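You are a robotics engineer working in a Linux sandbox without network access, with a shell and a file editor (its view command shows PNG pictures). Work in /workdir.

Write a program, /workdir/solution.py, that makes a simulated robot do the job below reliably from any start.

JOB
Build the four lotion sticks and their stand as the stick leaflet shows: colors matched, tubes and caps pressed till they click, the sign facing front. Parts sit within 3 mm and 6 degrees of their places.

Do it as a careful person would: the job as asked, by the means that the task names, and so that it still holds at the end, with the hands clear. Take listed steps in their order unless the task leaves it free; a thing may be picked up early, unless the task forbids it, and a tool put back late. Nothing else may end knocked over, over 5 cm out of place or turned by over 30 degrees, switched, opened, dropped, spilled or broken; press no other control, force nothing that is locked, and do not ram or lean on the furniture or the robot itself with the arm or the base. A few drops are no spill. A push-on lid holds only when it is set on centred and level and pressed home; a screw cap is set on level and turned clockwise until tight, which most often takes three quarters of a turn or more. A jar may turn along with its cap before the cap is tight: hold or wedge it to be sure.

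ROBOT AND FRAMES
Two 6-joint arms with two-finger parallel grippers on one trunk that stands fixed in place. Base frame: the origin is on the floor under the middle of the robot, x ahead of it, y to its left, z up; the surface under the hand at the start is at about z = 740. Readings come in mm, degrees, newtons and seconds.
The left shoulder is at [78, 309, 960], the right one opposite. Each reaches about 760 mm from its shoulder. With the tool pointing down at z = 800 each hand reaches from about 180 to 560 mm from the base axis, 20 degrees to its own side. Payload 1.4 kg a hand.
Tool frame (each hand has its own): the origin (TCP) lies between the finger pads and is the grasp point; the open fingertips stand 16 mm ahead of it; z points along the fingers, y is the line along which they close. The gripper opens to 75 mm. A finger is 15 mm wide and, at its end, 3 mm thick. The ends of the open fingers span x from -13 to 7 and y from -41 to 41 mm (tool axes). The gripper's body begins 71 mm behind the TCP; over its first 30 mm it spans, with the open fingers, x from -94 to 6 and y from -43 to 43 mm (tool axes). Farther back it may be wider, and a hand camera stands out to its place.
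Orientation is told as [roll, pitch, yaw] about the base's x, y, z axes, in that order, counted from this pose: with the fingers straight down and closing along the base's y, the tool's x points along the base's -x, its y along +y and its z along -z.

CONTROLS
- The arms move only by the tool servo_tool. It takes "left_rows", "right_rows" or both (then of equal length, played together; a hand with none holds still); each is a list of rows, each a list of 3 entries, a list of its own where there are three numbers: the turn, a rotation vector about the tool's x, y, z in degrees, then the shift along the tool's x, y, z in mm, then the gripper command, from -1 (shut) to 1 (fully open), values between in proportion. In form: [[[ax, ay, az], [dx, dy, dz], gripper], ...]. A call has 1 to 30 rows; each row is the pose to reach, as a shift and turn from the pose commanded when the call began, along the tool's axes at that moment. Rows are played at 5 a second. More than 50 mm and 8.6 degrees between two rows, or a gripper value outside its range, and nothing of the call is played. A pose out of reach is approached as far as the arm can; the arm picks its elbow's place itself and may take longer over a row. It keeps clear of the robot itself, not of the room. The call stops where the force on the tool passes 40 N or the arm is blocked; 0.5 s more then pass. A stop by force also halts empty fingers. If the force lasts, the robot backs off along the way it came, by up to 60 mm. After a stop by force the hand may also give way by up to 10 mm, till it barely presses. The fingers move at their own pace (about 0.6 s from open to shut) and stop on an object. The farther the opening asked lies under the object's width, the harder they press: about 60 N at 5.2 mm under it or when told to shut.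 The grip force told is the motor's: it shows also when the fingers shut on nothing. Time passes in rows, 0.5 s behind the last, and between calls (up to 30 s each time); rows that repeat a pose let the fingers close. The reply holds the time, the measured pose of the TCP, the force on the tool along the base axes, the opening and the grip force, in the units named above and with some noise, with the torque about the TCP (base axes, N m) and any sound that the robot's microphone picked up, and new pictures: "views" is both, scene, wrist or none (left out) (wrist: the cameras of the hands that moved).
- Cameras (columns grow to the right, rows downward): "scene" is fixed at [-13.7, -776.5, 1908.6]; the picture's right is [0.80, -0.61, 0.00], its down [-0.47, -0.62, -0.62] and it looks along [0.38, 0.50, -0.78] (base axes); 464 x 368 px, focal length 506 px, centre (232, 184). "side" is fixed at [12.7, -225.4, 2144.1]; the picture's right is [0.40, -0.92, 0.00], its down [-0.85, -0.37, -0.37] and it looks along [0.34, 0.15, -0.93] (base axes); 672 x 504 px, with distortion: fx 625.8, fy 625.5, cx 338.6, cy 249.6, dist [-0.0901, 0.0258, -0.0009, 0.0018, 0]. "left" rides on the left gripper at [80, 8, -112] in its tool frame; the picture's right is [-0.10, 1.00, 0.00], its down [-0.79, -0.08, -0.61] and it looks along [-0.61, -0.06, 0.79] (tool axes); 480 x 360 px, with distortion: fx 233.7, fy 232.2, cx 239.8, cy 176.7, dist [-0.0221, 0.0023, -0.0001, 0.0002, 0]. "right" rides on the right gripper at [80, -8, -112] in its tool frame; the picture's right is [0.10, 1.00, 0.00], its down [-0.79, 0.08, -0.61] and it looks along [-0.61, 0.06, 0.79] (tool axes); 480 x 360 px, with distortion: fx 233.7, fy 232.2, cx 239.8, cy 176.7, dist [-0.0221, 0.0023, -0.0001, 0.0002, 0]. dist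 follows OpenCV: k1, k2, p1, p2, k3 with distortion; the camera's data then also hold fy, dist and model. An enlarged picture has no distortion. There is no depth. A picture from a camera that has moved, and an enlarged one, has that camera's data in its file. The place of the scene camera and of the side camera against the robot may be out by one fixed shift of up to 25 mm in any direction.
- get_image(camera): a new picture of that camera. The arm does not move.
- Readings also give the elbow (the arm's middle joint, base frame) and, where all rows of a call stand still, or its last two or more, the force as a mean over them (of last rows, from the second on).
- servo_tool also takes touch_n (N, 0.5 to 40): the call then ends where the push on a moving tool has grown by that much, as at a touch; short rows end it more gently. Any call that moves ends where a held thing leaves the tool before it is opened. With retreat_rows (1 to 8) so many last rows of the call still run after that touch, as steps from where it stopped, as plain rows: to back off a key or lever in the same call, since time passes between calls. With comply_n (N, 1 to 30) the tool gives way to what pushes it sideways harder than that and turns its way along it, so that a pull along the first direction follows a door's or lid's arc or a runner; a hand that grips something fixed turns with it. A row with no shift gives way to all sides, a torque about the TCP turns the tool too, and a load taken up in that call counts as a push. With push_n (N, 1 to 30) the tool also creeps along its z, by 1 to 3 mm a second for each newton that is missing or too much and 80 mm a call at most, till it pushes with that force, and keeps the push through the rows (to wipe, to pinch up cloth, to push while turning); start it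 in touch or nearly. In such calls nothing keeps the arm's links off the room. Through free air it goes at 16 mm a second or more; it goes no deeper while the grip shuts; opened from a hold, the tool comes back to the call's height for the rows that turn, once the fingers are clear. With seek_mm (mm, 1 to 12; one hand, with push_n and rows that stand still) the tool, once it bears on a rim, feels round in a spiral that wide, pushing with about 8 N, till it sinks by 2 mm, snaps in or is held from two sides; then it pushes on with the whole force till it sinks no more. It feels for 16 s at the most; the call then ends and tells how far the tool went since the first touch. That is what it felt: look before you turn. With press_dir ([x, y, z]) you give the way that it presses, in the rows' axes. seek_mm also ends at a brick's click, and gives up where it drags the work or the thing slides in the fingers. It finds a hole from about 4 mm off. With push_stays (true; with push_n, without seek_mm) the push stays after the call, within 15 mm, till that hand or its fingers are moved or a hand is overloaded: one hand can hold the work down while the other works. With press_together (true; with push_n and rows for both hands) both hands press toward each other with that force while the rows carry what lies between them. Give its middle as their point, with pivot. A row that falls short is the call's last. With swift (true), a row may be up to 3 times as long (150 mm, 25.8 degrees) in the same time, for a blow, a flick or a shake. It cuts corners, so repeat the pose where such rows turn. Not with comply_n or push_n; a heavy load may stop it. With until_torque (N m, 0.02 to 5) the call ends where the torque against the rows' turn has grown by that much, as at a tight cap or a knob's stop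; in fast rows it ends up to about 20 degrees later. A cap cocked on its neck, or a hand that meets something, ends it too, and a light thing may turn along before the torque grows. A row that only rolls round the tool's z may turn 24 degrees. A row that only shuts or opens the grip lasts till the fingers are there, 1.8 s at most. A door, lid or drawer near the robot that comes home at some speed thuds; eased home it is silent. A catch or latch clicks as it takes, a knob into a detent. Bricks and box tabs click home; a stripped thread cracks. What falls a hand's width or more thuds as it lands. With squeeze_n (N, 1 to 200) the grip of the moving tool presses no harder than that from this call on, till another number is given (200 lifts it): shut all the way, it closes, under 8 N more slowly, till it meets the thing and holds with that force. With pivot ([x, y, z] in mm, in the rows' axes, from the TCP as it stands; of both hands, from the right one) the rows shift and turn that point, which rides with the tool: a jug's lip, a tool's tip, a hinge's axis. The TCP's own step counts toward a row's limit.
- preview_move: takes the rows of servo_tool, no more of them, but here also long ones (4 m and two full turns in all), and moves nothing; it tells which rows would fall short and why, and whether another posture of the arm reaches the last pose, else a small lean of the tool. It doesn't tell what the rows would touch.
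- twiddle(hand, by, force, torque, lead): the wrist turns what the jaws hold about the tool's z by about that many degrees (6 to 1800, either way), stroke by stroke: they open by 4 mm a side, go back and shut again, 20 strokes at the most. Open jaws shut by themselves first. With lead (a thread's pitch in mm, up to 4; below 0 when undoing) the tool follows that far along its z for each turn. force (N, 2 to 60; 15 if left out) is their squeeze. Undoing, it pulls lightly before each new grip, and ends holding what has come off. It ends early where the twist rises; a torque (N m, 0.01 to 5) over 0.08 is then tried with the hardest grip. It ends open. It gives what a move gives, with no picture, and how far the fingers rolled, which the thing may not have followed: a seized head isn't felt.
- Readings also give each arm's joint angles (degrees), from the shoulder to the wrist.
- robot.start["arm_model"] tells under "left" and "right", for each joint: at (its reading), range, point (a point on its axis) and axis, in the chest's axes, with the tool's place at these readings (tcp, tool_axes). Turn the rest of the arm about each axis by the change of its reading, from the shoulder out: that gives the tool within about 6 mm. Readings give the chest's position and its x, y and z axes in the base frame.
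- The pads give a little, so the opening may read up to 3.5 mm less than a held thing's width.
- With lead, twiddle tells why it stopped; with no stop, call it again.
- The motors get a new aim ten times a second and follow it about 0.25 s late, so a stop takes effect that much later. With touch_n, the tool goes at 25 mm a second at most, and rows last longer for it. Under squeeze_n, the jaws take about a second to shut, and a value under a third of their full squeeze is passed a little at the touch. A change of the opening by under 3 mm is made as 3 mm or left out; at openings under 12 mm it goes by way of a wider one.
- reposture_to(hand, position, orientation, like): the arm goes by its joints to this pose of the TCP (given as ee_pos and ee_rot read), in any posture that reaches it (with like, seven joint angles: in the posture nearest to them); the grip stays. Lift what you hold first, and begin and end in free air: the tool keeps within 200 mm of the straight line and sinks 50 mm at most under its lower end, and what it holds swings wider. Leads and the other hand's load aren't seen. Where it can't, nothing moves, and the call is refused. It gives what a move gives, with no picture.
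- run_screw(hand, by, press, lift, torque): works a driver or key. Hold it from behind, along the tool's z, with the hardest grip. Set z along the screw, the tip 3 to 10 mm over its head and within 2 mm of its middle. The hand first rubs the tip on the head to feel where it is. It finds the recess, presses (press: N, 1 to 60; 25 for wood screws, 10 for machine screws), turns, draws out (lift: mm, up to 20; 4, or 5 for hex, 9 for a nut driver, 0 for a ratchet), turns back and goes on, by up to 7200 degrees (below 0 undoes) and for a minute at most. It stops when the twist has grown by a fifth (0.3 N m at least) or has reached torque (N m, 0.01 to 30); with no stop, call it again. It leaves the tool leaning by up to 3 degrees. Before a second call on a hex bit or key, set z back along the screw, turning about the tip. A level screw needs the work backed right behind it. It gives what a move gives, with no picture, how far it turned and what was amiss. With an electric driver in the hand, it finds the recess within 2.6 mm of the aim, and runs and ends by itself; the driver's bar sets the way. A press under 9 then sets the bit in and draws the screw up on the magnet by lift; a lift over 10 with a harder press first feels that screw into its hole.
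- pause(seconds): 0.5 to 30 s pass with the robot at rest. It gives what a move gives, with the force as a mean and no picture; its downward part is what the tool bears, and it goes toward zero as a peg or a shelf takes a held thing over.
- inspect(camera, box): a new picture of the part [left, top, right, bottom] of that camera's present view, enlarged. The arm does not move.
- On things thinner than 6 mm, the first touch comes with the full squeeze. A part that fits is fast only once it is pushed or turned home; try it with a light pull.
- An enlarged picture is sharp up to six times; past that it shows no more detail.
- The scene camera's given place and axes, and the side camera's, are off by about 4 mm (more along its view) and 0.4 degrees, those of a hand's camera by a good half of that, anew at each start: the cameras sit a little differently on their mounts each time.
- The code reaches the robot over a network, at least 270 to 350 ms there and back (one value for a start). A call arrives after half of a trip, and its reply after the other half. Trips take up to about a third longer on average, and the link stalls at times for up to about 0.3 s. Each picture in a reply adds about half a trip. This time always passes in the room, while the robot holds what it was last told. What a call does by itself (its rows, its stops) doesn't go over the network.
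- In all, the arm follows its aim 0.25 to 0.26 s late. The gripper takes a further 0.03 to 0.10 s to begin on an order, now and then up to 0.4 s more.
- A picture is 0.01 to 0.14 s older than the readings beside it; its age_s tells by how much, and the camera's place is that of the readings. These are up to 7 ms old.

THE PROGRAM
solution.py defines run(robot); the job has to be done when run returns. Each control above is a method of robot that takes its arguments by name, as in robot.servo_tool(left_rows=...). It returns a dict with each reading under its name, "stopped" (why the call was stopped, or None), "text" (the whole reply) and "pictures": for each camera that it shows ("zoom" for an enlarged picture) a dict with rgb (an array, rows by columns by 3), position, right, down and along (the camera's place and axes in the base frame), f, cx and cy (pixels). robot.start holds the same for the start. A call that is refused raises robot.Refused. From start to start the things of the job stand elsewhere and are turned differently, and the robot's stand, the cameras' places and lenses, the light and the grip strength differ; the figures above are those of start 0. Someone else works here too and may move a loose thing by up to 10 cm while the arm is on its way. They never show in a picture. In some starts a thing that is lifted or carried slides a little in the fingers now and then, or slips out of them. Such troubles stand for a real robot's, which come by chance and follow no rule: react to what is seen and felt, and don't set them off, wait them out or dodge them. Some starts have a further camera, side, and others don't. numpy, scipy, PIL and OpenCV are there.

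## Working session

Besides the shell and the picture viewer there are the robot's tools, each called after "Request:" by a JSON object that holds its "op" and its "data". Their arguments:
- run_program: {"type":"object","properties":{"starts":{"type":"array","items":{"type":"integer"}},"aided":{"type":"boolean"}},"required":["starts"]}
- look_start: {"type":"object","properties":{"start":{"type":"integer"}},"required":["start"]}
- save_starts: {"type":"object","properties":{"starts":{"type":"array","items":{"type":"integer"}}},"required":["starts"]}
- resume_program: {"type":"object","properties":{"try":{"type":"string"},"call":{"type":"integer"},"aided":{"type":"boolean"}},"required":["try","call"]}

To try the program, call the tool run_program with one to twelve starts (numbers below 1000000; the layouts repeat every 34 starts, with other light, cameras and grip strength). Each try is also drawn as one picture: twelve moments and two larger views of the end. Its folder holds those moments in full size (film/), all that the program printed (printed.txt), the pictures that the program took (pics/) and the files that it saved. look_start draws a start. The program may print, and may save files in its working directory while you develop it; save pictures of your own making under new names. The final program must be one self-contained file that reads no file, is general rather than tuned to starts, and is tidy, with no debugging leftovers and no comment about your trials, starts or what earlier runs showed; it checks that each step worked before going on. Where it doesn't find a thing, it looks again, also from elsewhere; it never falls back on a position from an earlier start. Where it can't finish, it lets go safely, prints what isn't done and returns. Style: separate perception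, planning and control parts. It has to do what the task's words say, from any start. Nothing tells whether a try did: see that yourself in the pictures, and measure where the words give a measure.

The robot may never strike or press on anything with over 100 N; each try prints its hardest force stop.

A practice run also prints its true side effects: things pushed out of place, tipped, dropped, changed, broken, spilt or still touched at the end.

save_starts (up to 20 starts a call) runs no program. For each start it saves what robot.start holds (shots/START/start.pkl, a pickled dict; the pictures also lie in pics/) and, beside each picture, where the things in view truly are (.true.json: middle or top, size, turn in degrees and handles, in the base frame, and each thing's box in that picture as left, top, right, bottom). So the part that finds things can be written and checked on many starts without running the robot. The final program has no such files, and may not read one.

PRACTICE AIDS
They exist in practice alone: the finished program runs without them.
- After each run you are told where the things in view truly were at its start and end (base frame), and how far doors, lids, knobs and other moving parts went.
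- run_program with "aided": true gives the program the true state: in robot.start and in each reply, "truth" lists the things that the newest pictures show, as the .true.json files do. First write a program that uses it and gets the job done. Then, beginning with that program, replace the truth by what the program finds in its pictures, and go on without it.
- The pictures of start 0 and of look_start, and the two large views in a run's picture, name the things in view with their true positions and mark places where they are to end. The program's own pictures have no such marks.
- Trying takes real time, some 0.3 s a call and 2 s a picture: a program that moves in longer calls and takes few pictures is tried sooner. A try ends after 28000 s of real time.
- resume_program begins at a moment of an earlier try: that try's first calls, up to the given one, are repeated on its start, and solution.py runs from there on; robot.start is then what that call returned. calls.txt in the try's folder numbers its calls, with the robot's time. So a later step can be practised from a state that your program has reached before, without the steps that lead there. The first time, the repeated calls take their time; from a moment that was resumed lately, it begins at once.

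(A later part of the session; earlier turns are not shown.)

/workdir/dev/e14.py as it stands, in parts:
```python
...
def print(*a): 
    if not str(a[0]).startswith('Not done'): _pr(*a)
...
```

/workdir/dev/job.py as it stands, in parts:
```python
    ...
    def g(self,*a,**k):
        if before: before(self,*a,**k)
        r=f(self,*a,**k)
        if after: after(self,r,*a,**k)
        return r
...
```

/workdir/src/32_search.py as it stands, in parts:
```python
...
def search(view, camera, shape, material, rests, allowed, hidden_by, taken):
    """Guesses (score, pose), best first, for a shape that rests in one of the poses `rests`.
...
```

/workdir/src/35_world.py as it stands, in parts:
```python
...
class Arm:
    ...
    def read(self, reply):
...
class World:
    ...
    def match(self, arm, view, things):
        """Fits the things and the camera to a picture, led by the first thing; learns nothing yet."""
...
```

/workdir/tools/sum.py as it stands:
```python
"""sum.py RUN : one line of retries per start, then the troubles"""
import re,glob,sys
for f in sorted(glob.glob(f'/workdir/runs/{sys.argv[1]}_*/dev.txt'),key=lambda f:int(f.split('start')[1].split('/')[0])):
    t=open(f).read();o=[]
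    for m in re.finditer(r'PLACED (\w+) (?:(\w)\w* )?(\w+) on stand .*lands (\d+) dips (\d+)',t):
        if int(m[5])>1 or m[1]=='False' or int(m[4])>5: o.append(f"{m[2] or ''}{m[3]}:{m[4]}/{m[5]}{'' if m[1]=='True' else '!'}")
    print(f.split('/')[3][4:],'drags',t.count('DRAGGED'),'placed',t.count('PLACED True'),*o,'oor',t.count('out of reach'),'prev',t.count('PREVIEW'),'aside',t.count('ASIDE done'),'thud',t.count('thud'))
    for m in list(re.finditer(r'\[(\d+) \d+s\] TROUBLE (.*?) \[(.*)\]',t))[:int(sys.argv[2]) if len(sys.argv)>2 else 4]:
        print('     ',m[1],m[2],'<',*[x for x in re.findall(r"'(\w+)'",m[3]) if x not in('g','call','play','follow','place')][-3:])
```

Request:
{"op": "run_program", "data": {"starts": [74,75,76,77,78,79]}}

```text
start 74: the program ran to its end; ended at 1290 s after 891 calls; force stops 0; side effects: none; picture: runs/050_start74/film.png
truly, at the start (base frame, mm): counter stand middle [488.0, -65.0, 755.0], turned -85.0 degrees; purple twist dial middle [490.0, 217.0, 772.0], turned -85.0 degrees; purple balm refill middle [565.0, -514.0, 774.0], turned -82.0 degrees; green twist dial middle [478.0, 348.0, 772.0], turned -85.0 degrees; green balm refill middle [547.0, -383.0, 774.0], turned -82.0 degrees; orange twist dial middle [496.0, 151.0, 772.0], turned -85.0 degrees; orange balm refill middle [556.0, -448.0, 774.0], turned -82.0 degrees; blue twist dial middle [484.0, 282.0, 772.0], turned -85.0 degrees; blue balm refill middle [538.0, -318.0, 774.0], turned -82.0 degrees; slotted post middle [652.0, 315.0, 820.0], turned -85.0 degrees; slotted post middle [661.0, 215.0, 820.0], turned -85.0 degrees; wooden sign middle [645.0, -403.0, 775.0], turned -82.0 degrees; purple tube middle [559.0, 289.0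, 771.0], turned -85.0 degrees; purple cap middle [463.0, -328.0, 760.0], turned -82.0 degrees; green tube middle [571.0, 158.0, 771.0], turned -85.0 degrees; green cap middle [481.0, -459.0, 760.0], turned -82.0 degrees
truly, at the end (base frame, mm): counter stand middle [298.0, -11.0, 755.0], turned -90.0 degrees; purple twist dial middle [287.0, 76.0, 790.0], turned -115.0 degrees; purple balm refill middle [287.0, 76.0, 817.0], turned 9.0 degrees; green twist dial middle [287.0, 18.0, 790.0], turned -129.0 degrees; green balm refill middle [288.0, 19.0, 817.0], turned -8.0 degrees; orange twist dial middle [287.0, -40.0, 790.0], turned -132.0 degrees; orange balm refill middle [287.0, -39.0, 817.0], turned -19.0 degrees; blue twist dial middle [287.0, -99.0, 790.0], turned -145.0 degrees; blue balm refill middle [287.0, -98.0, 817.0], turned -40.0 degrees; slotted post middle [333.0, -112.0, 826.0], turned 91.0 degrees; slotted post middle [334.0, 89.0, 826.0], turned -90.0 degrees; wooden sign middle [333.0, -10.0, 881.0], turned -90.0 degrees; purple tube middle [287.0, 76.0, 807.0], turned -174.0 degrees; purple cap middle [287.0, 76.0, 838.0], turned -22.0 degrees; green tube middle [287.0, 18.0, 807.0], turned -175.0 degrees; green cap middle [287.0, 18.0, 838.0], turned -8.0 degrees
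the right hand can't reach [ 601. -421.  843.]
All parts are in place.
891 calls 1289s cpu 181

start 75: the program ran to its end; ended at 1279 s after 826 calls; force stops 0; side effects: none; picture: runs/050_start75/film.png
truly, at the start (base frame, mm): counter stand middle [460.0, -145.0, 755.0], turned -58.0 degrees; purple twist dial middle [432.0, 131.0, 772.0], turned -85.0 degrees; purple balm refill middle [516.0, -552.0, 774.0], turned -89.0 degrees; green twist dial middle [421.0, 263.0, 772.0], turned -85.0 degrees; green balm refill middle [513.0, -420.0, 774.0], turned -89.0 degrees; orange twist dial middle [437.0, 65.0, 772.0], turned -85.0 degrees; orange balm refill middle [514.0, -486.0, 774.0], turned -89.0 degrees; blue twist dial middle [426.0, 197.0, 772.0], turned -85.0 degrees; blue balm refill middle [512.0, -354.0, 774.0], turned -89.0 degrees; slotted post middle [594.0, 228.0, 820.0], turned -85.0 degrees; slotted post middle [602.0, 128.0, 820.0], turned -85.0 degrees; wooden sign middle [609.0, -451.0, 775.0], turned -89.0 degrees; purple tube middle [501.0, 203.0, 771.0], turned -85.0 degrees; purple cap middle [437.0, -355.0, 760.0], turned -89.0 degrees; green tube middle [512.0, 72.0, 771.0], turned -85.0 degrees; green cap middle [439.0, -487.0, 760.0], turned -89.0 degrees
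truly, at the end (base frame, mm): counter stand middle [295.0, -17.0, 755.0], turned -91.0 degrees; purple balm refill middle [284.0, 71.0, 817.0], turned 1.0 degrees; green twist dial middle [284.0, 13.0, 790.0], turned -127.0 degrees; green balm refill middle [284.0, 13.0, 817.0], turned -20.0 degrees; orange twist dial middle [283.0, -46.0, 790.0], turned -115.0 degrees; orange balm refill middle [284.0, -45.0, 817.0], turned -28.0 degrees; blue twist dial middle [283.0, -104.0, 790.0], turned -131.0 degrees; blue balm refill middle [283.0, -104.0, 817.0], turned -42.0 degrees; slotted post middle [331.0, 83.0, 826.0], turned -91.0 degrees; slotted post middle [329.0, -118.0, 826.0], turned 91.0 degrees; wooden sign middle [329.0, -17.0, 881.0], turned -90.0 degrees; purple tube middle [284.0, 71.0, 807.0], turned -89.0 degrees; purple cap middle [284.0, 71.0, 838.0], turned -14.0 degrees; green tube middle [284.0, 13.0, 807.0], turned -87.0 degrees; green cap middle [284.0, 13.0, 838.0], turned 1.0 degrees; orange tube middle [283.0, -46.0, 807.0], turned -90.0 degrees
All parts are in place.
826 calls 1279s cpu 195

start 76: the program ran to its end; ended at 1377 s after 909 calls; force stops 0; side effects: none; picture: runs/050_start76/film.png
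truly, at the start (base frame, mm): counter stand middle [512.0, -122.0, 755.0], turned -112.0 degrees; purple twist dial middle [448.0, 189.0, 772.0], turned -86.0 degrees; purple balm refill middle [568.0, -536.0, 774.0], turned -89.0 degrees; green twist dial middle [440.0, 321.0, 772.0], turned -86.0 degrees; green balm refill middle [564.0, -404.0, 774.0], turned -89.0 degrees; orange twist dial middle [453.0, 123.0, 772.0], turned -86.0 degrees; orange balm refill middle [566.0, -470.0, 774.0], turned -89.0 degrees; blue twist dial middle [444.0, 255.0, 772.0], turned -86.0 degrees; blue balm refill middle [562.0, -338.0, 774.0], turned -89.0 degrees; slotted post middle [613.0, 283.0, 820.0], turned -86.0 degrees; slotted post middle [619.0, 183.0, 820.0], turned -86.0 degrees; wooden sign middle [660.0, -434.0, 775.0], turned -89.0 degrees; purple tube middle [519.0, 260.0, 771.0], turned -86.0 degrees; purple cap middle [487.0, -340.0, 760.0], turned -89.0 degrees; green tube middle [528.0, 128.0, 771.0], turned -86.0 degrees; green cap middle [491.0, -472.0, 760.0], turned -89.0 degrees
truly, at the end (base frame, mm): counter stand middle [292.0, -25.0, 755.0], turned -90.0 degrees; purple twist dial middle [281.0, 62.0, 790.0], turned -117.0 degrees; purple balm refill middle [281.0, 62.0, 817.0], turned -2.0 degrees; green twist dial middle [281.0, 4.0, 790.0], turned -145.0 degrees; green balm refill middle [281.0, 4.0, 817.0], turned -13.0 degrees; orange twist dial middle [281.0, -54.0, 790.0], turned -115.0 degrees; orange balm refill middle [281.0, -53.0, 817.0], turned -28.0 degrees; blue twist dial middle [282.0, -112.0, 790.0], turned -146.0 degrees; blue balm refill middle [283.0, -112.0, 817.0], turned -42.0 degrees; slotted post middle [328.0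, -125.0, 826.0], turned 91.0 degrees; slotted post middle [327.0, 77.0, 826.0], turned -90.0 degrees; wooden sign middle [327.0, -22.0, 881.0], turned -90.0 degrees; purple tube middle [281.0, 62.0, 807.0], turned -91.0 degrees; purple cap middle [281.0, 62.0, 838.0], turned -28.0 degrees; green tube middle [281.0, 4.0, 807.0], turned -91.0 degrees; green cap middle [281.0, 4.0, 838.0], turned -13.0 degrees
the second post doesn't go home
the second post doesn't go home
All parts are in place.
909 calls 1377s cpu 228

start 77: the program ran to its end; ended at 1344 s after 878 calls; force stops 0; side effects: none; picture: runs/050_start77/film.png
truly, at the start (base frame, mm): counter stand middle [512.0, 11.0, 755.0], turned -94.0 degrees; purple twist dial middle [436.0, 331.0, 772.0], turned -101.0 degrees; purple balm refill middle [538.0, -393.0, 774.0], turned -93.0 degrees; green twist dial middle [462.0, 460.0, 772.0], turned -101.0 degrees; green balm refill middle [544.0, -261.0, 774.0], turned -93.0 degrees; orange twist dial middle [422.0, 266.0, 772.0], turned -101.0 degrees; orange balm refill middle [541.0, -327.0, 774.0], turned -93.0 degrees; blue twist dial middle [449.0, 396.0, 772.0], turned -101.0 degrees; blue balm refill middle [547.0, -195.0, 774.0], turned -93.0 degrees; slotted post middle [619.0, 379.0, 820.0], turned -101.0 degrees; slotted post middle [599.0, 281.0, 820.0], turned -101.0 degrees; wooden sign middle [637.0, -298.0, 775.0], turned -93.0 degrees; purple tube middle [522.0, 381.0, 771.0], turned -101.0 degrees; purple cap middle [472.0, -192.0, 760.0], turned -93.0 degrees; green tube middle [496.0, 252.0, 771.0], turned -101.0 degrees; green cap middle [466.0, -323.0, 760.0], turned -93.0 degrees
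truly, at the end (base frame, mm): counter stand middle [303.0, -4.0, 755.0], turned -91.0 degrees; purple twist dial middle [293.0, 83.0, 790.0], turned -147.0 degrees; purple balm refill middle [293.0, 84.0, 817.0], turned -24.0 degrees; green twist dial middle [292.0, 25.0, 790.0], turned -163.0 degrees; green balm refill middle [292.0, 25.0, 817.0], turned -41.0 degrees; orange twist dial middle [291.0, -33.0, 790.0], turned -162.0 degrees; orange balm refill middle [291.0, -32.0, 817.0], turned -50.0 degrees; blue twist dial middle [291.0, -91.0, 790.0], turned -176.0 degrees; blue balm refill middle [290.0, -91.0, 817.0], turned -63.0 degrees; slotted post middle [336.0, -105.0, 826.0], turned 89.0 degrees; slotted post middle [339.0, 96.0, 826.0], turned -91.0 degrees; wooden sign middle [337.0, -4.0, 881.0], turned -90.0 degrees; purple tube middle [293.0, 83.0, 807.0], turned -89.0 degrees; purple cap middle [293.0, 83.0, 838.0], turned -47.0 degrees; green tube middle [292.0, 25.0, 807.0], turned -92.0 degrees; green cap middle [292.0, 25.0, 838.0], turned -33.0 degrees
the fingers missed the second post
the fingers missed the second post
All parts are in place.
878 calls 1343s cpu 205

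start 78: the program ran to its end; ended at 1624 s after 1019 calls; force stops 0; side effects: none; picture: runs/050_start78/film.png
truly, at the start (base frame, mm): counter stand middle [478.0, -74.0, 755.0], turned -95.0 degrees; purple twist dial middle [463.0, 203.0, 772.0], turned -86.0 degrees; purple balm refill middle [521.0, -492.0, 774.0], turned -94.0 degrees; green twist dial middle [455.0, 335.0, 772.0], turned -86.0 degrees; green balm refill middle [530.0, -361.0, 774.0], turned -94.0 degrees; orange twist dial middle [467.0, 137.0, 772.0], turned -86.0 degrees; orange balm refill middle [525.0, -427.0, 774.0], turned -94.0 degrees; blue twist dial middle [459.0, 269.0, 772.0], turned -86.0 degrees; blue balm refill middle [535.0, -295.0, 774.0], turned -94.0 degrees; slotted post middle [627.0, 296.0, 820.0], turned -86.0 degrees; slotted post middle [634.0, 197.0, 820.0], turned -86.0 degrees; wooden sign middle [622.0, -400.0, 775.0], turned -94.0 degrees; purple tube middle [534.0, 274.0, 771.0], turned -86.0 degrees; purple cap middle [460.0, -290.0, 760.0], turned -94.0 degrees; green tube middle [542.0, 142.0, 771.0], turned -86.0 degrees; green cap middle [451.0, -421.0, 760.0], turned -94.0 degrees
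truly, at the end (base frame, mm): counter stand middle [299.0, -26.0, 755.0], turned -90.0 degrees; purple twist dial middle [287.0, 61.0, 790.0], turned -118.0 degrees; purple balm refill middle [287.0, 60.0, 817.0], turned -19.0 degrees; green twist dial middle [287.0, 5.0, 790.0], turned -146.0 degrees; green balm refill middle [287.0, 5.0, 817.0], turned -36.0 degrees; orange twist dial middle [288.0, -54.0, 790.0], turned -133.0 degrees; orange balm refill middle [288.0, -54.0, 817.0], turned -24.0 degrees; blue twist dial middle [287.0, -111.0, 790.0], turned -146.0 degrees; blue balm refill middle [287.0, -111.0, 817.0], turned -47.0 degrees; slotted post middle [289.0, -182.0, 748.0], turned 99.0 degrees; slotted post middle [259.0, 94.0, 779.0], turned -71.0 degrees; wooden sign middle [386.0, -12.0, 742.0], turned -91.0 degrees; purple tube middle [287.0, 61.0, 807.0], turned -92.0 degrees; purple cap middle [287.0, 61.0, 838.0], turned -33.0 degrees; green tube middle [287.0, 5.0, 807.0], turned -92.0 degrees; green cap middle [287.0, 5.0, 838.0], turned -19.0 degrees
the sign is farther away than it seemed
the sign isn't in its seat
the sign isn't in its seat
the fingers missed the sign
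the fingers missed the sign
the fingers missed the sign
the fingers missed the sign
the fingers missed the sign
the fingers missed the sign
the fingers missed the sign
Not done: sign
1019 calls 1623s cpu 348

start 79: the program ran to its end; ended at 1724 s after 1028 calls; force stops 0; side effects: none; picture: runs/050_start79/film.png
truly, at the start (base frame, mm): counter stand middle [479.0, -50.0, 755.0], turned -89.0 degrees; purple twist dial middle [474.0, 218.0, 772.0], turned -81.0 degrees; purple balm refill middle [553.0, -527.0, 774.0], turned -95.0 degrees; green twist dial middle [453.0, 348.0, 772.0], turned -81.0 degrees; green balm refill middle [564.0, -395.0, 774.0], turned -95.0 degrees; orange twist dial middle [484.0, 152.0, 772.0], turned -81.0 degrees; orange balm refill middle [558.0, -461.0, 774.0], turned -95.0 degrees; blue twist dial middle [463.0, 283.0, 772.0], turned -81.0 degrees; blue balm refill middle [570.0, -330.0, 774.0], turned -95.0 degrees; slotted post middle [629.0, 326.0, 820.0], turned -81.0 degrees; slotted post middle [644.0, 227.0, 820.0], turned -81.0 degrees; wooden sign middle [656.0, -437.0, 775.0], turned -95.0 degrees; purple tube middle [538.0, 294.0, 771.0], turned -81.0 degrees; purple cap middle [495.0, -323.0, 760.0], turned -95.0 degrees; green tube middle [558.0, 164.0, 771.0], turned -81.0 degrees; green cap middle [484.0, -455.0, 760.0], turned -95.0 degrees
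truly, at the end (base frame, mm): counter stand middle [294.0, -23.0, 755.0], turned -89.0 degrees; purple twist dial middle [281.0, 63.0, 790.0], turned -111.0 degrees; purple balm refill middle [281.0, 63.0, 817.0], turned 5.0 degrees; green twist dial middle [282.0, 7.0, 790.0], turned -139.0 degrees; green balm refill middle [283.0, 7.0, 817.0], turned -21.0 degrees; orange twist dial middle [283.0, -51.0, 790.0], turned -127.0 degrees; orange balm refill middle [283.0, -51.0, 817.0], turned -32.0 degrees; blue twist dial middle [283.0, -109.0, 790.0], turned -142.0 degrees; blue balm refill middle [282.0, -109.0, 817.0], turned -42.0 degrees; slotted post middle [253.0, -197.0, 748.0], turned -103.0 degrees; slotted post middle [261.0, 92.0, 779.0], turned -80.0 degrees; wooden sign middle [314.0, -23.0, 797.0], turned -89.0 degrees; purple tube middle [281.0, 63.0, 807.0], turned -88.0 degrees; purple cap middle [281.0, 63.0, 838.0], turned -32.0 degrees; green tube middle [282.0, 7.0, 807.0], turned -89.0 degrees; green cap middle [282.0, 7.0, 838.0], turned -19.0 degrees
the sign isn't in its seat
the left hand can't reach [327. -20. 973.]
the sign isn't in its seat
the fingers missed the sign
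the fingers missed the sign
the fingers missed the sign
the fingers missed the sign
the fingers missed the sign
the fingers missed the sign
Not done: sign
1028 calls 1724s cpu 355
```

```bash
cd /workdir && python3 tools/sum.py 050 3; for s in 78 79; do echo == $s; awk '/===== sign/{f=1} f' runs/050_start$s/dev.txt | grep -v "^\[[0-9]* [0-9]*s\]   fit" | cut -c1-200 | awk '/TROUBLE the sign isn.t in its seat/{n++} {print} n==1{c++; if(c>14) exit}' | tail -42; done
```

```text
start74 drags 1 placed 19 pcap:9/3 spost:2/1! oor 0 prev 0 aside 0 thud 0
      847 the right hand can't reach < assemble take line
start75 drags 1 placed 19 spost:4/1! oor 0 prev 0 aside 0 thud 0
start76 drags 1 placed 19 pcap:3/2 spost:4/2! spost:11/3 oor 0 prev 0 aside 0 thud 0
      779 the second post doesn't go home < assemble fit press
      811 the second post doesn't go home < assemble fit press
start77 drags 1 placed 19 pcap:5/2 spost:5/1! oor 1 prev 0 aside 0 thud 0
      706 the fingers missed the second post < assemble take
      716 the fingers missed the second post < assemble take
start78 drags 1 placed 18 spost:3/1! oor 0 prev 0 aside 0 thud 0
      749 the sign is farther away than it seemed < assemble take approach
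      813 the sign isn't in its seat < assemble
      891 the sign isn't in its seat < assemble
start79 drags 1 placed 18 spost:2/1! oor 0 prev 0 aside 1 thud 0
      816 the sign isn't in its seat < assemble
      850 the left hand can't reach < aim land line
      935 the sign isn't in its seat < assemble
== 78
[767 1118s] carry sign 110 [-2.8  0.2 87.8] [-1.3  0.1 -0.3] grasp [ 8.7 -0.  54.3] F [2.8 3.5 1.4] lean 0.0 lean 0.0
[769 1124s]   L n=13 [  -7.2 -191.2   44.4] err [-1.6  1.6 -1.1] at [ 288.9  157.7 1041.2] F [1.4 0.6 2.9] w 74.9 0.0 
[772 1124s] add_eye sign 321 [-2.4 -1.2 91. ] [-2.5  0.1 -0.2] grasp [ 9.  -0.2 51.8] F [1.4 0.6 2.9] lean 0.1 lean 0.0
[773 1130s]   R n=2 [ 2.4 -1.5 -9.6] err [ 0.8 -0.1 -0.2] at [330.8 -23.9 987.1] F [2.3 3.9 1. ] w 3.0 51.5 
[775 1130s] come sign 321 [ 1.  -1.  80.9] [-0.7 -0.4 -0.1] grasp [ 9.1 -0.2 51.7] F [2.3 3.9 1. ] lean 0.1 lean 0.0
[776 1135s]   R n=4 [ -0.7   0.3 -20.8] err [0.4 0.  1. ] at [330.5 -23.7 967.3] F [0.8 1.5 0.8] w 3.0 51.5 
[777 1137s]   R n=8 [-0.4  0.1 -8.5] err [-0.   0.2  0.7] at [330.1 -23.5 959.5] F [-0.4  0.7  0.5] w 3.0 51.0 
[779 1137s] aim sign 321 [-0.2  0.2 53.5] [ 0.2 -0.2 -0.1] grasp [ 8.8 -0.2 51.8] F [-0.4  0.7  0.5] lean 0.1 lean 0.0
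[780 1142s]   R n=6 [-0.  -0.  -7.2] err [-0.1 -0.3 -0.2] at [329.8 -23.9 952.3] F [-0.4  0.3  1.8] w 3.0 50.9 
[782 1142s] dip sign 321 [ 0.2 -1.  45.9] [ 0.1 -0.2 -0.2] grasp [ 8.7 -0.2 51.8] F [-0.4  0.3  1.8] lean 0.7 lean 0.1
[783 1148s]   R n=5 [ -0.1   1.  -13.9] err [-0.2  0.4  0.3] at [329.6 -22.8 938.5] F [-1.   0.2  1.5] w 3.0 50.6 
[785 1148s] lower sign 321 [ 0.7 -0.4 32.5] [ 0.2 -0.3  0.1] grasp [ 8.4 -0.3 51.7] F [-1.   0.2  1.5] lean 1.0 lean 0.2
[786 1152s]   R n=5 [ -0.5   0.6 -13.7] err [ 0.8  0.  -1.8] at [330.5 -22.5 923.2] F [-4.  -3.7 -1.7] w 3.0 50.8 
[788 1152s] lower sign 321 [ 0.6 -0.6 16.8] [-0.1  0.   0. ] grasp [ 8.7 -0.2 52. ] F [-4.  -3.7 -1.7] lean 1.1 lean 0.2
[789 1159s]   R n=5 [ -0.7   0.4 -13.7] err [-0.1 -0.   2. ] at [329.8 -22.2 911.5] F [-0.7 -0.4  1. ] w 3.0 50.9 
[791 1159s] lower sign 311 [ 0.  -1.2  5.3] [-0.3  0.  -0.1] grasp [ 8.4 -0.3 51.7] F [-0.7 -0.4  1. ] lean 1.0 lean 0.4
[792 1165s]   R n=7 [-0.   0.9  0. ] push_n=4 comply_n=2 err [ 0.5  0.7 -6.5] at [330.3 -21.2 904.8] F [0.5 1.4 7.6] w 3.0 51.4 
[794 1165s] press sign 311 [ 0.2 -0.1 -0.9] [ 0.  -0.1  0.1] grasp [ 8.4 -0.2 51.7] F [0.5 1.4 7.6] lean 2.1 lean 0.2
[795 1171s]   R n=5 [0. 0. 0.] push_n=1 comply_n=1 err [0.  0.2 0.2] at [330.6 -21.1 905.3] F [-1.2 -1.8  3.6] w 3.0 51.1 
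[796 1172s]   R n=2 [0. 0. 0.] squeeze_n=200 err [ 0.  -0.1 -0.8] at [330.6 -21.2 904.5] F [ 0.  -0.2  1.3] w 14.2 0.1 
[797 1174s]   R n=4 [  0.8 -11.1  43.5] err [ 0.3 -0.1 -3.5] at [331.3 -32.2 944.7] F [-0.5  0.6 -1.2] w 14.2 0.1 
[800 1179s]   L n=13 [  8.3 189.  -42.8] err [ 3.2 -2.  -0.2] at [294.1 347.7 998.5] F [-0.6 -0.2  0.6] w 74.9 0.0 
[802 1183s]   R n=13 [-8.1 25.  66.7] err [-0.1 -0.   3.5] at [ 320.5   -9.3 1015. ] F [0.9 1.3 0.4] w 74.9 0.1 
[805 1187s]   R n=11 [ -30.2 -356.4  -18.4] err [-1.8 -1.6 -1. ] at [ 287.8 -352.3  998.9] F [ 2.1 -0.8  0.5] w 74.9 0.2 
[807 1191s]   L n=11 [  -9.4 -371.    10. ] err [ 2.3  0.5 -1.3] at [ 290.2  -21.  1004.7] F [-3.   4.6 -3.6] w 74.9 0.0 
[810 1195s]   L n=11 [  3.4 374.8  -7.5] err [-0.1  0.8 -0.2] at [290.3 352.1 999.2] F [2.9 1.1 1.9] w 74.9 0.1 
[812 1199s]   R n=11 [ 32.9 357.8  17. ] err [-2.4  2.8  3.5] at [ 319.    -6.1 1015.9] F [-4.  -4.9 -4.2] w 74.9 0.1 
[813 1199s] TROUBLE the sign isn't in its seat ['place', 'g', 'assemble']
[813 1199s] SAVED recover813 after call 813
[813 1199s] ===== sign left tilt 14 headings -89 -89
[815 1203s]   R n=11 [ -28.6 -360.1  -19.8] err [-1.5 -1.3  0.9] at [ 288.4 -352.6 1000.4] F [ 2.3 -0.5  2.2] w 74.9 0.1 
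[817 1208s]   L n=14 [  27.5 -351.3  -43.3] err [-3.  -0.2  2.1] at [322.2  -1.6 956.4] F [ 0.8 -0.5  0.6] w 26.1 0.1 
[819 1210s]   L n=3 [  5.3  -5.3 -23.9] err [ 0.1 -0.5  1.9] at [327.6  -7.6 934.2] F [-0.2  0.2  1.1] w 26.1 0.1 
[821 1212s]   L n=2 [  1.6  -3.  -17.2] err [-0.6 -0.2 -0.3] at [328.5 -11.1 916.6] F [-0.3  0.8  1.2] w 26.1 0.1 
[822 1213s]   L n=1 [ 1.2 -1.3 -5.5] err [ 0.1  0.8 -1.3] at [329.8 -11.5 909.7] F [ 1.9 -2.7  0.7] w 26.1 0.0 
[823 1214s]   L n=1 [-0.2 -0.9  1.3] err [ 1.1 -0.1 -0.9] at [330.7 -12.5 910.1] F [-1.2  1.6 -1. ] w 26.1 0.1 
[824 1215s]   L n=1 [-1.   0.1  0.9] err [ 0.1 -1.5  0.5] at [329.8 -13.9 911.5] F [-2.7  3.5 -1. ] w 26.1 0.1 
[825 1216s]   L n=1 [-0.2  1.5 -0.5] err [ 0.2 -0.1  0.2] at [329.8 -12.5 911.2] F [ 1.2 -0.9  1.1] w 26.1 0.1 
[826 1220s]   L n=2 [0. 0. 0.] squeeze_n=12 err [-5.4  2.  -0.9] at [324.4 -10.5 910.3] F [ 0.  -2.1  0.5] w 3.6 12.3 
[827 1221s]   L n=2 [0. 0. 0.] squeeze_n=20.0 err [0.1 0.1 0. ] at [324.5 -10.4 910.3] F [ 2.3 -3.   1.3] w 3.6 19.3 
[828 1223s]   L n=6 [ 0. -0. 40.] err [-0.  -0.4 -3.2] at [324.5 -10.7 947.2] F [-0.7 -1.  -2.7] w 3.6 19.6 
[829 1224s]   L n=2 [0. 0. 0.] squeeze_n=40 err [-0.2 -0.1  0.5] at [324.3 -10.8 947.7] F [-1.3  0.4 -1.5] w 3.0 50.9 
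== 79
[772 1191s] add_eye sign 321 [ 3.1 -1.2 90.8] [-3.4 -0.6  0.4] grasp [ 9.1 -0.2 56.2] F [ 1.  -0.3  0. ] lean 0.1 lean 0.0
[773 1197s]   R n=2 [ -2.5  -2.2 -10.3] err [-0.  -1.5 -0.5] at [325.9 -31.5 992.1] F [3.9 3.9 1.8] w 3.5 32.3 
[775 1197s] come sign 321 [-0.1 -2.2 80.8] [-0.7  0.1 -0.4] grasp [ 9.  -0.3 56.3] F [3.9 3.9 1.8] lean 0.1 lean 0.0
[776 1203s]   R n=4 [  0.1   1.7 -20.9] err [-0.9  0.   0.8] at [325.1 -30.  972.4] F [2.2 2.6 1. ] w 3.5 32.2 
[777 1205s]   R n=8 [ 1.   0.1 -8.3] err [-0.6  1.  -0.1] at [325.5 -29.  963.9] F [1.7 2.9 1.3] w 3.5 32.4 
[779 1205s] aim sign 321 [-0.1  0.3 52.3] [-0.  -0.3 -0.1] grasp [ 8.9 -0.3 56.3] F [1.7 2.9 1.3] lean 0.1 lean 0.0
[780 1211s]   R n=5 [ 0.   0.  -5.8] err [-0.9 -0.6  0.2] at [324.7 -30.2 958.3] F [2.7 3.3 1.3] w 3.5 33.4 
[782 1211s] dip sign 321 [ 0.7 -0.8 46.7] [-0.  -0.3 -0.2] grasp [ 8.8 -0.3 56.4] F [2.7 3.3 1.3] lean 0.8 lean 0.5
[783 1216s]   R n=5 [ -0.3   0.9 -14. ] err [ 0.7 -0.4  2.4] at [325.1 -29.9 946.7] F [-0.8 -0.7  1.3] w 3.5 32.4 
[785 1216s] lower sign 321 [ 0.7 -0.3 35.5] [ 0.2 -0.2 -0.3] grasp [ 8.7 -0.4 56.2] F [-0.8 -0.7  1.3] lean 1.2 lean 0.4
[786 1222s]   R n=5 [ -0.4   0.6 -13.6] err [-0.7 -0.3 -0.2] at [323.7 -29.4 933.1] F [ 0.2 -0.1  0.4] w 3.5 32.9 
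[788 1222s] lower sign 321 [ 0.6 -0.1 21.6] [ 0.2 -0.2 -0.3] grasp [ 8.3 -0.4 56.2] F [ 0.2 -0.1  0.4] lean 1.4 lean 0.6
[789 1229s]   R n=5 [ -0.3   0.4 -13.7] err [0.7 1.8 1. ] at [324.2 -27.7 920.2] F [-0.6  0.   2.2] w 3.5 32.4 
[791 1229s] lower sign 321 [0.6 0.7 8.9] [ 0.3  0.  -0.3] grasp [ 7.9 -0.4 56.1] F [-0.6  0.   2.2] lean 1.9 lean 0.5
[792 1235s]   R n=3 [-0.5 -0.4 -6.8] err [ 1.   0.4 -1.6] at [324.7 -27.9 911.6] F [-3.  -2.7 -2.2] w 3.5 32.9 
[794 1235s] lower sign 321 [0.7 0.5 0.3] [ 0.1 -0.1 -0.2] grasp [ 7.9 -0.5 56.3] F [-3.  -2.7 -2.2] lean 1.9 lean 0.7
[795 1242s]   R n=7 [-0.5 -0.4  0. ] push_n=4 comply_n=2 err [ 1.   0.9 -1.7] at [325.3 -27.2 909.9] F [-0.3 -0.4  4.9] w 3.5 32.5 
[797 1242s] press sign 321 [ 0.9  0.6 -0.7] [ 0.1 -0.3 -0.2] grasp [ 7.9 -0.5 56.1] F [-0.3 -0.4  4.9] lean 1.8 lean 0.8
[798 1249s]   R n=5 [0. 0. 0.] push_n=1 comply_n=1 err [-0.1  0.1  0.2] at [325.2 -27.3 910.6] F [2.7 2.5 3.2] w 3.5 32.6 
[799 1251s]   R n=2 [0. 0. 0.] squeeze_n=200 err [-0.7 -0.9 -0.7] at [324.5 -28.2 909.9] F [-1.8 -3.8 -1.1] w 14.4 0.1 
[800 1253s]   R n=5 [  0.7 -11.7  43.5] err [ 0.1  0.2 -1.1] at [325.3 -39.3 952.4] F [-2.4 -0.6 -1.6] w 14.4 0.0 
[803 1258s]   L n=12 [ 45.2 217.4 -45. ] err [3.5 0.7 0.3] at [294.2 351.3 999.6] F [-2.4  0.2 -2.1] w 74.9 0.0 
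[805 1262s]   R n=14 [-7.2 29.3 60.9] err [-1.   0.4  1.2] at [ 314.6  -12.  1015.1] F [-1.8 -3.5 -1.9] w 74.9 0.0 
[808 1266s]   R n=10 [ -27.7 -342.5  -15.7] err [-1.  -1.7  1.4] at [ 289.  -352.2 1001.5] F [1.7 0.1 1.7] w 74.9 0.1 
[810 1270s]   L n=11 [ -12.4 -379.9   10.5] err [-0.3  1.5 -1.6] at [ 282.7  -23.  1006. ] F [-2.   3.8 -2.4] w 74.9 0.1 
[813 1275s]   L n=11 [  7.8 378.4  -8.5] err [-1.7 -1.3 -0.8] at [288.4 350.  999.1] F [ 2.5 -0.1  1.6] w 74.9 0.0 
[815 1278s]   R n=10 [ 30.9 343.2  13.1] err [-2.3  3.3 -1. ] at [ 314.3   -9.3 1012.7] F [-2.8 -3.1 -3.1] w 74.9 0.0 
[816 1278s] TROUBLE the sign isn't in its seat ['place', 'g', 'assemble']
[816 1278s] SAVED recover816 after call 816
[816 1278s] ===== sign left tilt 14 headings -89 -89
[818 1283s]   R n=10 [ -26.6 -345.9  -13.5] err [-2.7 -2.2  0.8] at [ 288.1 -353.4 1000.9] F [ 1.7 -1.2  1.3] w 74.9 0.1 
[820 1287s]   L n=14 [  32.3 -360.7  -41.2] err [-5.4 -1.   1. ] at [315.1  -7.7 956.4] F [-2.2  0.7  1.6] w 26.5 0.1 
[822 1290s]   L n=3 [  8.8  -3.7 -23.5] err [ 1.7 -0.5  1.3] at [324.8 -12.8 934.4] F [-0.9  0.1  0.5] w 26.5 0.0 
[824 1292s]   L n=2 [  0.2  -3.1 -16.5] err [-0.4  1.2  0.3] at [324.5 -14.9 918. ] F [ 1.3 -0.3  0.9] w 26.5 0.1 
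[825 1293s]   L n=1 [ 0.9 -2.8 -6.1] err [ 0.5  0.  -0. ] at [325.9 -17.6 911.8] F [-1.4 -0.8  1.8] w 26.5 0.1 
[826 1296s]   L n=2 [0. 0. 0.] squeeze_n=12 err [-4.8 -0.2 -0.9] at [321.1 -17.8 911.1] F [-3.1  3.1  0. ] w 3.5 12.5 
[827 1298s]   L n=2 [0. 0. 0.] squeeze_n=20.0 err [ 0.2  0.  -0.1] at [321.3 -17.8 911. ] F [-4.3  3.1  0.2] w 3.5 21.4 
[828 1300s]   L n=6 [-0.1  0.1 40. ] err [ 3.  -1.5 -3.3] at [324.4 -19.1 947.6] F [ 1.5 -1.7 -1. ] w 3.5 21.1 
[829 1301s]   L n=2 [0. 0. 0.] squeeze_n=40 err [0.2 0.1 0. ] at [324.6 -19.  947.6] F [ 1.3 -1.7 -0.7] w 3.5 32.5 
[830 1301s] held [10.5 -0.1 56.5] [-0.  -0.2  0.3] 3.5
[832 1305s]   L n=3 [ 2.8  0.6 58.2] err [1.5 1.1 2.6] at [ 328.8  -17.2 1008. ] F [-3.1  3.3 -3.2] w 3.5 32.8 
[834 1305s] carry sign 101 [-2.3  6.2 95.7] [-0.  -1.  -3.2] grasp [10.4  0.  57. ] F [-3.1  3.3 -3.2] lean 0.0 lean 5.2
```

```bash
cd /workdir && grep -h "^\[\(79[89]\|80[0-9]\|81[0-3]\) " runs/050_start78/dev.txt | grep fit | cut -c1-170; echo;  grep -h "^\[\(80[0-9]\|81[0-6]\) " runs/050_start79/dev.txt | grep fit | cut -c1-170; grep -h "PLACED.*sign" runs/0{36,38,47,49,50}_*/dev.txt | cut -c1-100
```

```text
[798 1174s]   fit800 Sig:0.70 Sta:0.95 gCap:0.83 oCap:0.85 (8) seen 0.65 [-0.1  0.   0.1 -0.  -0.   0.1] [ 0.1 -0.  -0.8 -0.  -0.1  0.2]
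[798 1174s]   fit801 Sig:0.70 Sta:0.95 gCap:0.83 oCap:0.85 (5) seen 0.65 [-0.1  0.   0.1 -0.  -0.   0.1] [ 0.1 -0.  -0.8 -0.  -0.1  0.2]
[803 1183s]   fit802 Sig:0.94 Sta:0.90 gCap:0.68 oCap:0.61 (8) seen 0.84 [ 0.   1.2 -0.2 -0.  -0.2  0. ] [-0.1  0.1  0.1  0.1 -0.1 -0. ]
[803 1183s]   fit803 Sig:0.94 Sta:0.91 gCap:0.68 oCap:0.60 (5) seen 0.84 [ 0.   1.2 -0.2 -0.  -0.2  0. ] [-0.1  0.1  0.1  0.1 -0.1 -0. ]
[808 1191s]   fit804 Sig:0.94 Sta:0.92 gCap:0.79 oCap:0.85 (8) seen 0.84 [-0.5 -2.   0.7  0.1  0.  -0.1] [ 0.2  1.   0.3 -0.  -0.1  0. ]
[808 1191s]   fit805 Sig:0.94 Sta:0.92 gCap:0.79 oCap:0.84 (7) seen 0.84 [-0.5 -2.   0.7  0.1  0.  -0.1] [ 0.2  1.   0.3 -0.  -0.1  0. ]
[813 1199s]   fit806 Sig:0.93 Sta:0.90 gCap:0.66 oCap:0.62 (8) seen 0.84 [-0.   1.6  0.4  0.  -0.2  0.1] [-0.  -0.4 -0.1  0.   0.  -0. ]
[813 1199s]   fit807 Sig:0.93 Sta:0.90 gCap:0.66 oCap:0.59 (5) seen 0.84 [-0.   1.7  0.4  0.  -0.2  0.1] [-0.  -0.4 -0.1  0.   0.  -0. ]

[801 1253s]   fit816 Sig:0.91 Sta:0.93 gCap:0.86 oCap:0.85 (8) seen 0.76 [-0.  -0.  -0.2 -0.  -0.   0. ] [ 1.2 -0.  -0.1 -0.2 -0.6 -0.9]
[801 1253s]   fit817 Sig:0.91 Sta:0.93 gCap:0.86 oCap:0.85 (6) seen 0.76 [-0.  -0.  -0.2 -0.  -0.   0. ] [ 1.2 -0.  -0.2 -0.2 -0.6 -0.9]
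[806 1262s]   fit818 Sig:0.94 Sta:0.90 gCap:0.65 oCap:0.68 (8) seen 0.83 [-0.5  1.2 -0.3 -0.1 -0.2 -0.1] [ 0.2 -0.4 -0.1  0.   0.2  0.1]
[806 1262s]   fit819 Sig:0.94 Sta:0.90 gCap:0.65 oCap:0.68 (5) seen 0.83 [-0.5  1.2 -0.4 -0.1 -0.2 -0.1] [ 0.1 -0.3 -0.1  0.   0.2  0.1]
[811 1270s]   fit820 Sig:0.95 Sta:0.92 gCap:0.80 oCap:0.87 (8) seen 0.83 [-0.1 -1.9 -0.2  0.2 -0.1 -0. ] [ 0.1  0.5 -0.1 -0.   0.   0. ]
[811 1270s]   fit821 Sig:0.95 Sta:0.92 gCap:0.80 oCap:0.87 (7) seen 0.83 [-0.1 -1.9 -0.2  0.2 -0.1 -0. ] [ 0.1  0.5 -0.1 -0.   0.   0. ]
[816 1278s]   fit822 Sig:0.93 Sta:0.94 gCap:0.66 oCap:0.71 (8) seen 0.83 [-1.1  1.9 -0.1 -0.2 -0.   0. ] [ 0.2 -0.4  0.   0.   0.1 -0. ]
[816 1278s]   fit823 Sig:0.93 Sta:0.94 gCap:0.65 oCap:0.71 (5) seen 0.83 [-1.1  1.8 -0.1 -0.2 -0.   0. ] [ 0.3 -0.4  0.   0.   0.  -0. ]
[825 1162s] PLACED True sign on stand [ -1.3  35.5 110.6] lean 0.5 yaw 0.2 lands 2 dips 1 cpu 168
[850 1208s] PLACED True sign on stand [ -1.7  35.4 110.6] lean 0.3 yaw -0.1 lands 1 dips 1 cpu 170
[847 1175s] PLACED True sign on stand [ -1.6  35.3 110.7] lean 0.3 yaw 0.3 lands 2 dips 1 cpu 161
[1170 1757s] PLACED True sign on stand [ -1.6  34.8 110.6] lean 0.2 yaw 0.2 lands 3 dips 1 cpu 291
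[861 1277s] PLACED True sign on stand [ -1.3  34.6 110.6] lean 0.4 yaw 0.0 lands 1 dips 1 cpu 169
[791 1163s] PLACED True sign on stand [ -1.8  34.9 110.5] lean 0.3 yaw -0.0 lands 1 dips 1 cpu 160
[844 1245s] PLACED True sign on stand [ -1.5  35.3 110.6] lean 0.4 yaw 0.4 lands 2 dips 1 cpu 193
[895 1300s] PLACED True sign on stand [ -1.7  35.3 110.9] lean 0.5 yaw 0.0 lands 1 dips 1 cpu 196
[827 1278s] PLACED True sign on stand [ -2.3  34.9 110.6] lean 0.4 yaw 0.4 lands 3 dips 1 cpu 205
[857 1300s] PLACED True sign on stand [ -1.7  34.8 110.4] lean 0.4 yaw 0.1 lands 2 dips 1 cpu 183
[808 1203s] PLACED True sign on stand [ -1.7  34.7 110.6] lean 0.5 yaw 0.2 lands 3 dips 1 cpu 187
[792 1148s] PLACED True sign on stand [ -0.   35.3 110.5] lean 0.3 yaw 0.0 lands 2 dips 1 cpu 175
[983 1447s] PLACED True sign on stand [ -0.   34.9 110.1] lean 0.7 yaw 0.6 lands 20 dips 7 cpu 212
[836 1247s] PLACED True sign on stand [ -1.1  34.6 110.5] lean 0.4 yaw 0.1 lands 3 dips 1 cpu 188
[903 1349s] PLACED True sign on stand [ -1.8  35.2 110.4] lean 0.4 yaw 0.2 lands 2 dips 1 cpu 204
[1011 1505s] PLACED True sign on stand [ -2.9  35.3 110.6] lean 0.0 yaw 0.1 lands 4 dips 1 cpu 232
[871 1343s] PLACED True sign on stand [ -2.3  35.7 110.5] lean 0.1 yaw 0.1 lands 4 dips 1 cpu 193
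[935 1357s] PLACED True sign on stand [ -1.2  34.7 111.2] lean 0.9 yaw 0.5 lands 3 dips 1 cpu 202
[819 1231s] PLACED True sign on stand [ -1.6  34.6 111. ] lean 0.8 yaw 0.3 lands 2 dips 1 cpu 197
[861 1320s] PLACED True sign on stand [ -1.4  34.  111. ] lean 0.7 yaw 0.2 lands 3 dips 2 cpu 176
[884 1278s] PLACED True sign on stand [ -2.2  35.  111.1] lean 0.9 yaw 0.8 lands 3 dips 1 cpu 205
[824 1164s] PLACED True sign on stand [ -1.6  34.9 111.2] lean 1.0 yaw 0.7 lands 2 dips 1 cpu 168
[832 1241s] PLACED True sign on stand [ -1.   34.6 111. ] lean 0.9 yaw 0.6 lands 2 dips 1 cpu 183
[887 1281s] PLACED True sign on stand [ -2.   35.2 111.1] lean 0.5 yaw 0.3 lands 2 dips 1 cpu 181
[822 1270s] PLACED True sign on stand [ -2.5  34.6 110.9] lean 0.8 yaw 1.0 lands 2 dips 1 cpu 195
[905 1368s] PLACED True sign on stand [ -1.9  35.3 110.3] lean 0.1 yaw 0.1 lands 1 dips 1 cpu 228
[874 1334s] PLACED True sign on stand [ -1.8  34.6 111.1] lean 1.1 yaw 0.4 lands 3 dips 1 cpu 204
```

```bash
cd /workdir && python3 - <<'EOF'
import re,glob,numpy as np,collections
D=collections.defaultdict(list)
for f in sorted(glob.glob('runs/0[45][079]_*/dev.txt')):
    for blk in open(f).read().split('===== ')[1:]:
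        m=re.match(r'(?:\w+ )?(\w+) (left|right) tilt (\d+) headings (-?\d+)',blk);g=re.search(r'squeeze_n=12 err \[([^\]]*)\]',blk);h=re.search(r'n=\d+ \[[^\]]*\] err \[([^\]]*)\][^\n]*\n[^\n]*squeeze_n=12',blk)
        if m and g and h: D[m[1],m[2]].append(np.r_[np.array(g[1].split(),float),np.array(h[1].split(),float)])
for k,v in D.items(): print(k,len(v),np.mean(v,0).round(1),np.std(v,0).round(1))
EOF
awk '/===== sign/{f=1} f' runs/050_start78/dev.txt | grep -v "^\[[0-9]* [0-9]*s\]   fit" | cut -c1-170 | awk '/^\[829 /{f=1} f' | head -24;  sed -n '845,850p' runs/050_start74/calls.txt; grep "^\[84[0-9] " runs/050_start74/dev.txt | grep -v "  fit" | cut -c1-190
```

```text
('dial', 'left') 72 [ 0.5  0.1 -0.2  0.1  0.  -0.2] [0.8 0.6 0.6 0.5 0.4 0.6]
('tube', 'left') 72 [ 0.6  0.1 -0.2  0.1 -0.  -0.1] [0.8 0.5 0.9 0.6 0.3 0.8]
('refill', 'right') 72 [ 0.5 -0.3  0.1 -0.1  0.1 -0.4] [0.8 0.6 1.2 0.7 0.4 0.8]
('cap', 'right') 72 [ 0.5 -0.1 -0.   0.   0.  -0.2] [0.7 0.9 0.7 0.5 0.4 0.6]
('post', 'left') 38 [ 0.5  0.1  0.2  0.  -0.1 -0.1] [1.1 0.5 1.6 0.6 0.5 0.9]
('post', 'right') 18 [ 0.1  0.1 -0.3 -0.  -0.  -0.2] [0.5 0.5 0.6 0.5 0.4 0.4]
('sign', 'right') 32 [-2.5  0.6 -0.7  0.  -0.1  0.1] [2.8 0.6 1.6 0.8 0.4 1. ]
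('sign', 'left') 2 [-5.1  0.9 -0.9  0.4 -0.   0.1] [0.3 1.1 0.  0.2 0.  0.1]
[829 1224s]   L n=2 [0. 0. 0.] squeeze_n=40 err [-0.2 -0.1  0.5] at [324.3 -10.8 947.7] F [-1.3  0.4 -1.5] w 3.0 50.9 
[830 1224s] held [ 6.8  0.  57.9] [ 0.  -2.2  0.2] 3.0
[832 1227s]   L n=3 [ 6.8 -1.5 58. ] err [ 2.8 -0.6  4.4] at [ 333.5  -12.3 1009.5] F [-4.8  3.6 -4. ] w 3.0 50.6 
[834 1227s] carry sign 100 [ 5.8 -0.2 97.5] [-0.8 -1.9  0.6] grasp [ 6.4  0.1 58.3] F [-4.8  3.6 -4. ] lean 0.0 lean 0.0
[836 1235s]   R n=14 [-85.2 284.8  29.8] err [-1.6 -1.3  0.7] at [ 210.5  -84.3 1021.3] F [0.9 1.4 1.2] w 74.9 0.0 
[839 1235s] add_eye sign 200 [ 5.8 -5.5 99. ] [ 2.7 -2.   1.1] grasp [ 0.8  0.3 58.2] F [0.9 1.4 1.2] lean 0.0 lean 0.0
[840 1242s]   L n=3 [ -3.6   8.5 -18.6] err [-0.6  1.5 -2.6] at [329.4  -3.7 988.7] F [ 3.2 -3.8  1. ] w 3.0 51.5 
[842 1242s] come sign 200 [-1.2  8.1 78.6] [ 0.6  0.7 -0.2] grasp [ 3.4  0.2 57.4] F [ 3.2 -3.8  1. ] lean 0.0 lean 0.0
[843 1250s]   L n=4 [  0.5  -7.5 -18.7] err [ 0.1 -0.4  1. ] at [330.3  -8.9 971.1] F [ 2.3 -3.6  1.8] w 3.0 51.1 
[844 1252s]   L n=8 [-0.2  0.6 -8.5] err [-0.9 -0.5  0.7] at [329.2  -8.8 963.3] F [ 1.2 -2.5  1.5] w 3.0 51.0 
[846 1252s] aim sign 200 [-0.9  1.  53.4] [0.2 0.  0.4] grasp [ 5.2  0.2 56.7] F [ 1.2 -2.5  1.5] lean 0.0 lean 0.0
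[847 1260s]   L n=8 [ 0.9 -0.8 -0.9] err [ 0.3  0.3 -1.2] at [330.4  -9.9 961.3] F [ 2.7 -3.8  1.1] w 3.0 50.7 
[849 1260s] aim sign 200 [ 0.5  0.5 51. ] [-0.1 -0.2 -0.1] grasp [ 5.9  0.3 56.5] F [ 2.7 -3.8  1.1] lean 0.0 lean 0.0
[850 1268s]   L n=4 [ 0.  -0.  -4.6] err [ 0.1  0.  -0. ] at [330.6 -10.5 956.4] F [ 4.1 -4.6  1.3] w 3.0 50.6 
[852 1268s] dip sign 200 [ 0.8  0.9 46.4] [-0.1 -0.3 -0.1] grasp [ 6.5  0.3 56.2] F [ 4.1 -4.6  1.3] lean 0.0 lean 0.0
[853 1275s]   L n=5 [ -0.6  -1.  -13.8] err [ 0.8 -0.3  2.1] at [331.  -12.1 944.5] F [ 0.7 -0.1  1. ] w 3.0 51.1 
[855 1275s] lower sign 200 [ 1.1  0.1 35.1] [-0.2 -0.  -0.2] grasp [ 6.8  0.3 55.7] F [ 0.7 -0.1  1. ] lean 0.0 lean 0.0
[856 1283s]   L n=5 [ -1.1  -0.3 -13.6] err [-0.2 -0.2 -0.5] at [329.9 -12.7 930.5] F [ 1.5 -2.1  0.6] w 3.0 51.4 
[858 1283s] lower sign 200 [ 0.4  0.9 20.7] [-0.2 -0.  -0.2] grasp [ 7.3  0.4 55.7] F [ 1.5 -2.1  0.6] lean 0.0 lean 0.0
[859 1291s]   L n=5 [ -0.4  -1.1 -13.7] err [-0.2 -0.2  1.4] at [329.7 -13.4 918. ] F [0.2 0.6 1.9] w 3.0 51.2 
[861 1291s] lower sign 200 [ 0.2 -0.2  8.9] [-0.3 -0.1  0.1] grasp [ 7.4  0.4 55.4] F [0.2 0.6 1.9] lean 0.0 lean 0.0
[862 1298s]   L n=3 [-0.1 -0.1 -6.9] err [-0.1 -0.1 -1.5] at [329.7 -13.5 909.8] F [-2.5  4.1 -0.9] w 3.0 51.5 
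[864 1298s] lower sign 200 [-0.2  0.1  0.2] [0.1 0.2 0. ] grasp [ 7.8  0.4 55.6] F [-2.5  4.1 -0.9] lean 0.0 lean 0.0
[865 1305s]   L n=7 [ 0.2 -0.1 -0. ] push_n=4 comply_n=2 err [ -0.9   0.6 -11.5] at [329.1 -13.1 898.3] F [ 1.1 -0.2  0.6] w 3.0 51.1 
845 1209.4 s servo_tool
846 1212.3 s servo_tool
847 1213.5 s servo_tool
848 1216.1 s servo_tool
849 1216.5 s inspect
850 1217.5 s preview_move
[840 1202s]   R n=1 [ 2.9  1.3 -5.6] err [ 2.3 -0.3 -0.2] at [ 643.2 -415.2  801.7] F [-9.   1.4  0.1] w 26.3 0.0 
[841 1203s]   R n=1 [-2.2  0.3  0.2] err [-2.   0.4 -3.5] at [ 638.9 -414.4  798.4] F [ 7.9 -2.1 -1. ] w 26.3 0.1 
[842 1204s]   R n=1 [ 2.  -0.4  3.5] err [ 0.6 -0.8  1.5] at [ 641.5 -415.7  803.4] F [-6.2  1.8  0.6] w 26.3 0.1 
[843 1206s]   R n=1 [-0.5  0.8 -1.5] err [0.3 0.2 1.3] at [ 641.3 -414.7  803.3] F [-9.9  2.7  0.7] w 26.3 0.1 
[844 1207s]   R n=1 [-0.3 -0.2 -1.3] err [-0.8 -0.3 -0.8] at [ 640.2 -415.1  801.1] F [ 1.4 -0.5  0.3] w 26.3 0.1 
[845 1209s]   R n=2 [0. 0. 0.] squeeze_n=12 err [-3.8  1.  -1.7] at [ 636.4 -414.1  799.3] F [ 4.6 -1.5  3.7] w 7.1 12.6 
[846 1212s]   R n=10 [-42.3  -7.5   4.2] err [7.5 0.6 0.2] at [ 601.7 -420.6  802.4] F [5.5 0.2 0.5] w 4.1 8.1 
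[847 1214s]   R n=2 [0. 0. 0.] squeeze_n=20.0 err [-0.3  0.   0.3] at [ 601.4 -420.6  802.7] F [-3.7  1.8 -1.8] w 3.8 15.6 
[847 1214s] TROUBLE the right hand can't reach [ 601. -421.  843.] ['place', 'g', 'assemble', 'g', 'take', 'line']
[848 1216s]   R n=9 [-19.9   4.2  69.9] err [-3.5 -1.1 -2.7] at [ 578.2 -417.3  870. ] F [ 5.1 -1.5 -1.3] w 3.5 17.8 
[849 1216s] SAVED recover849 after call 849
[849 1216s] ===== sign right tilt 11 headings 101 90
[849 1216s] held [ 8.6  0.1 53.7] [0. 0. 0.] 3.5
```

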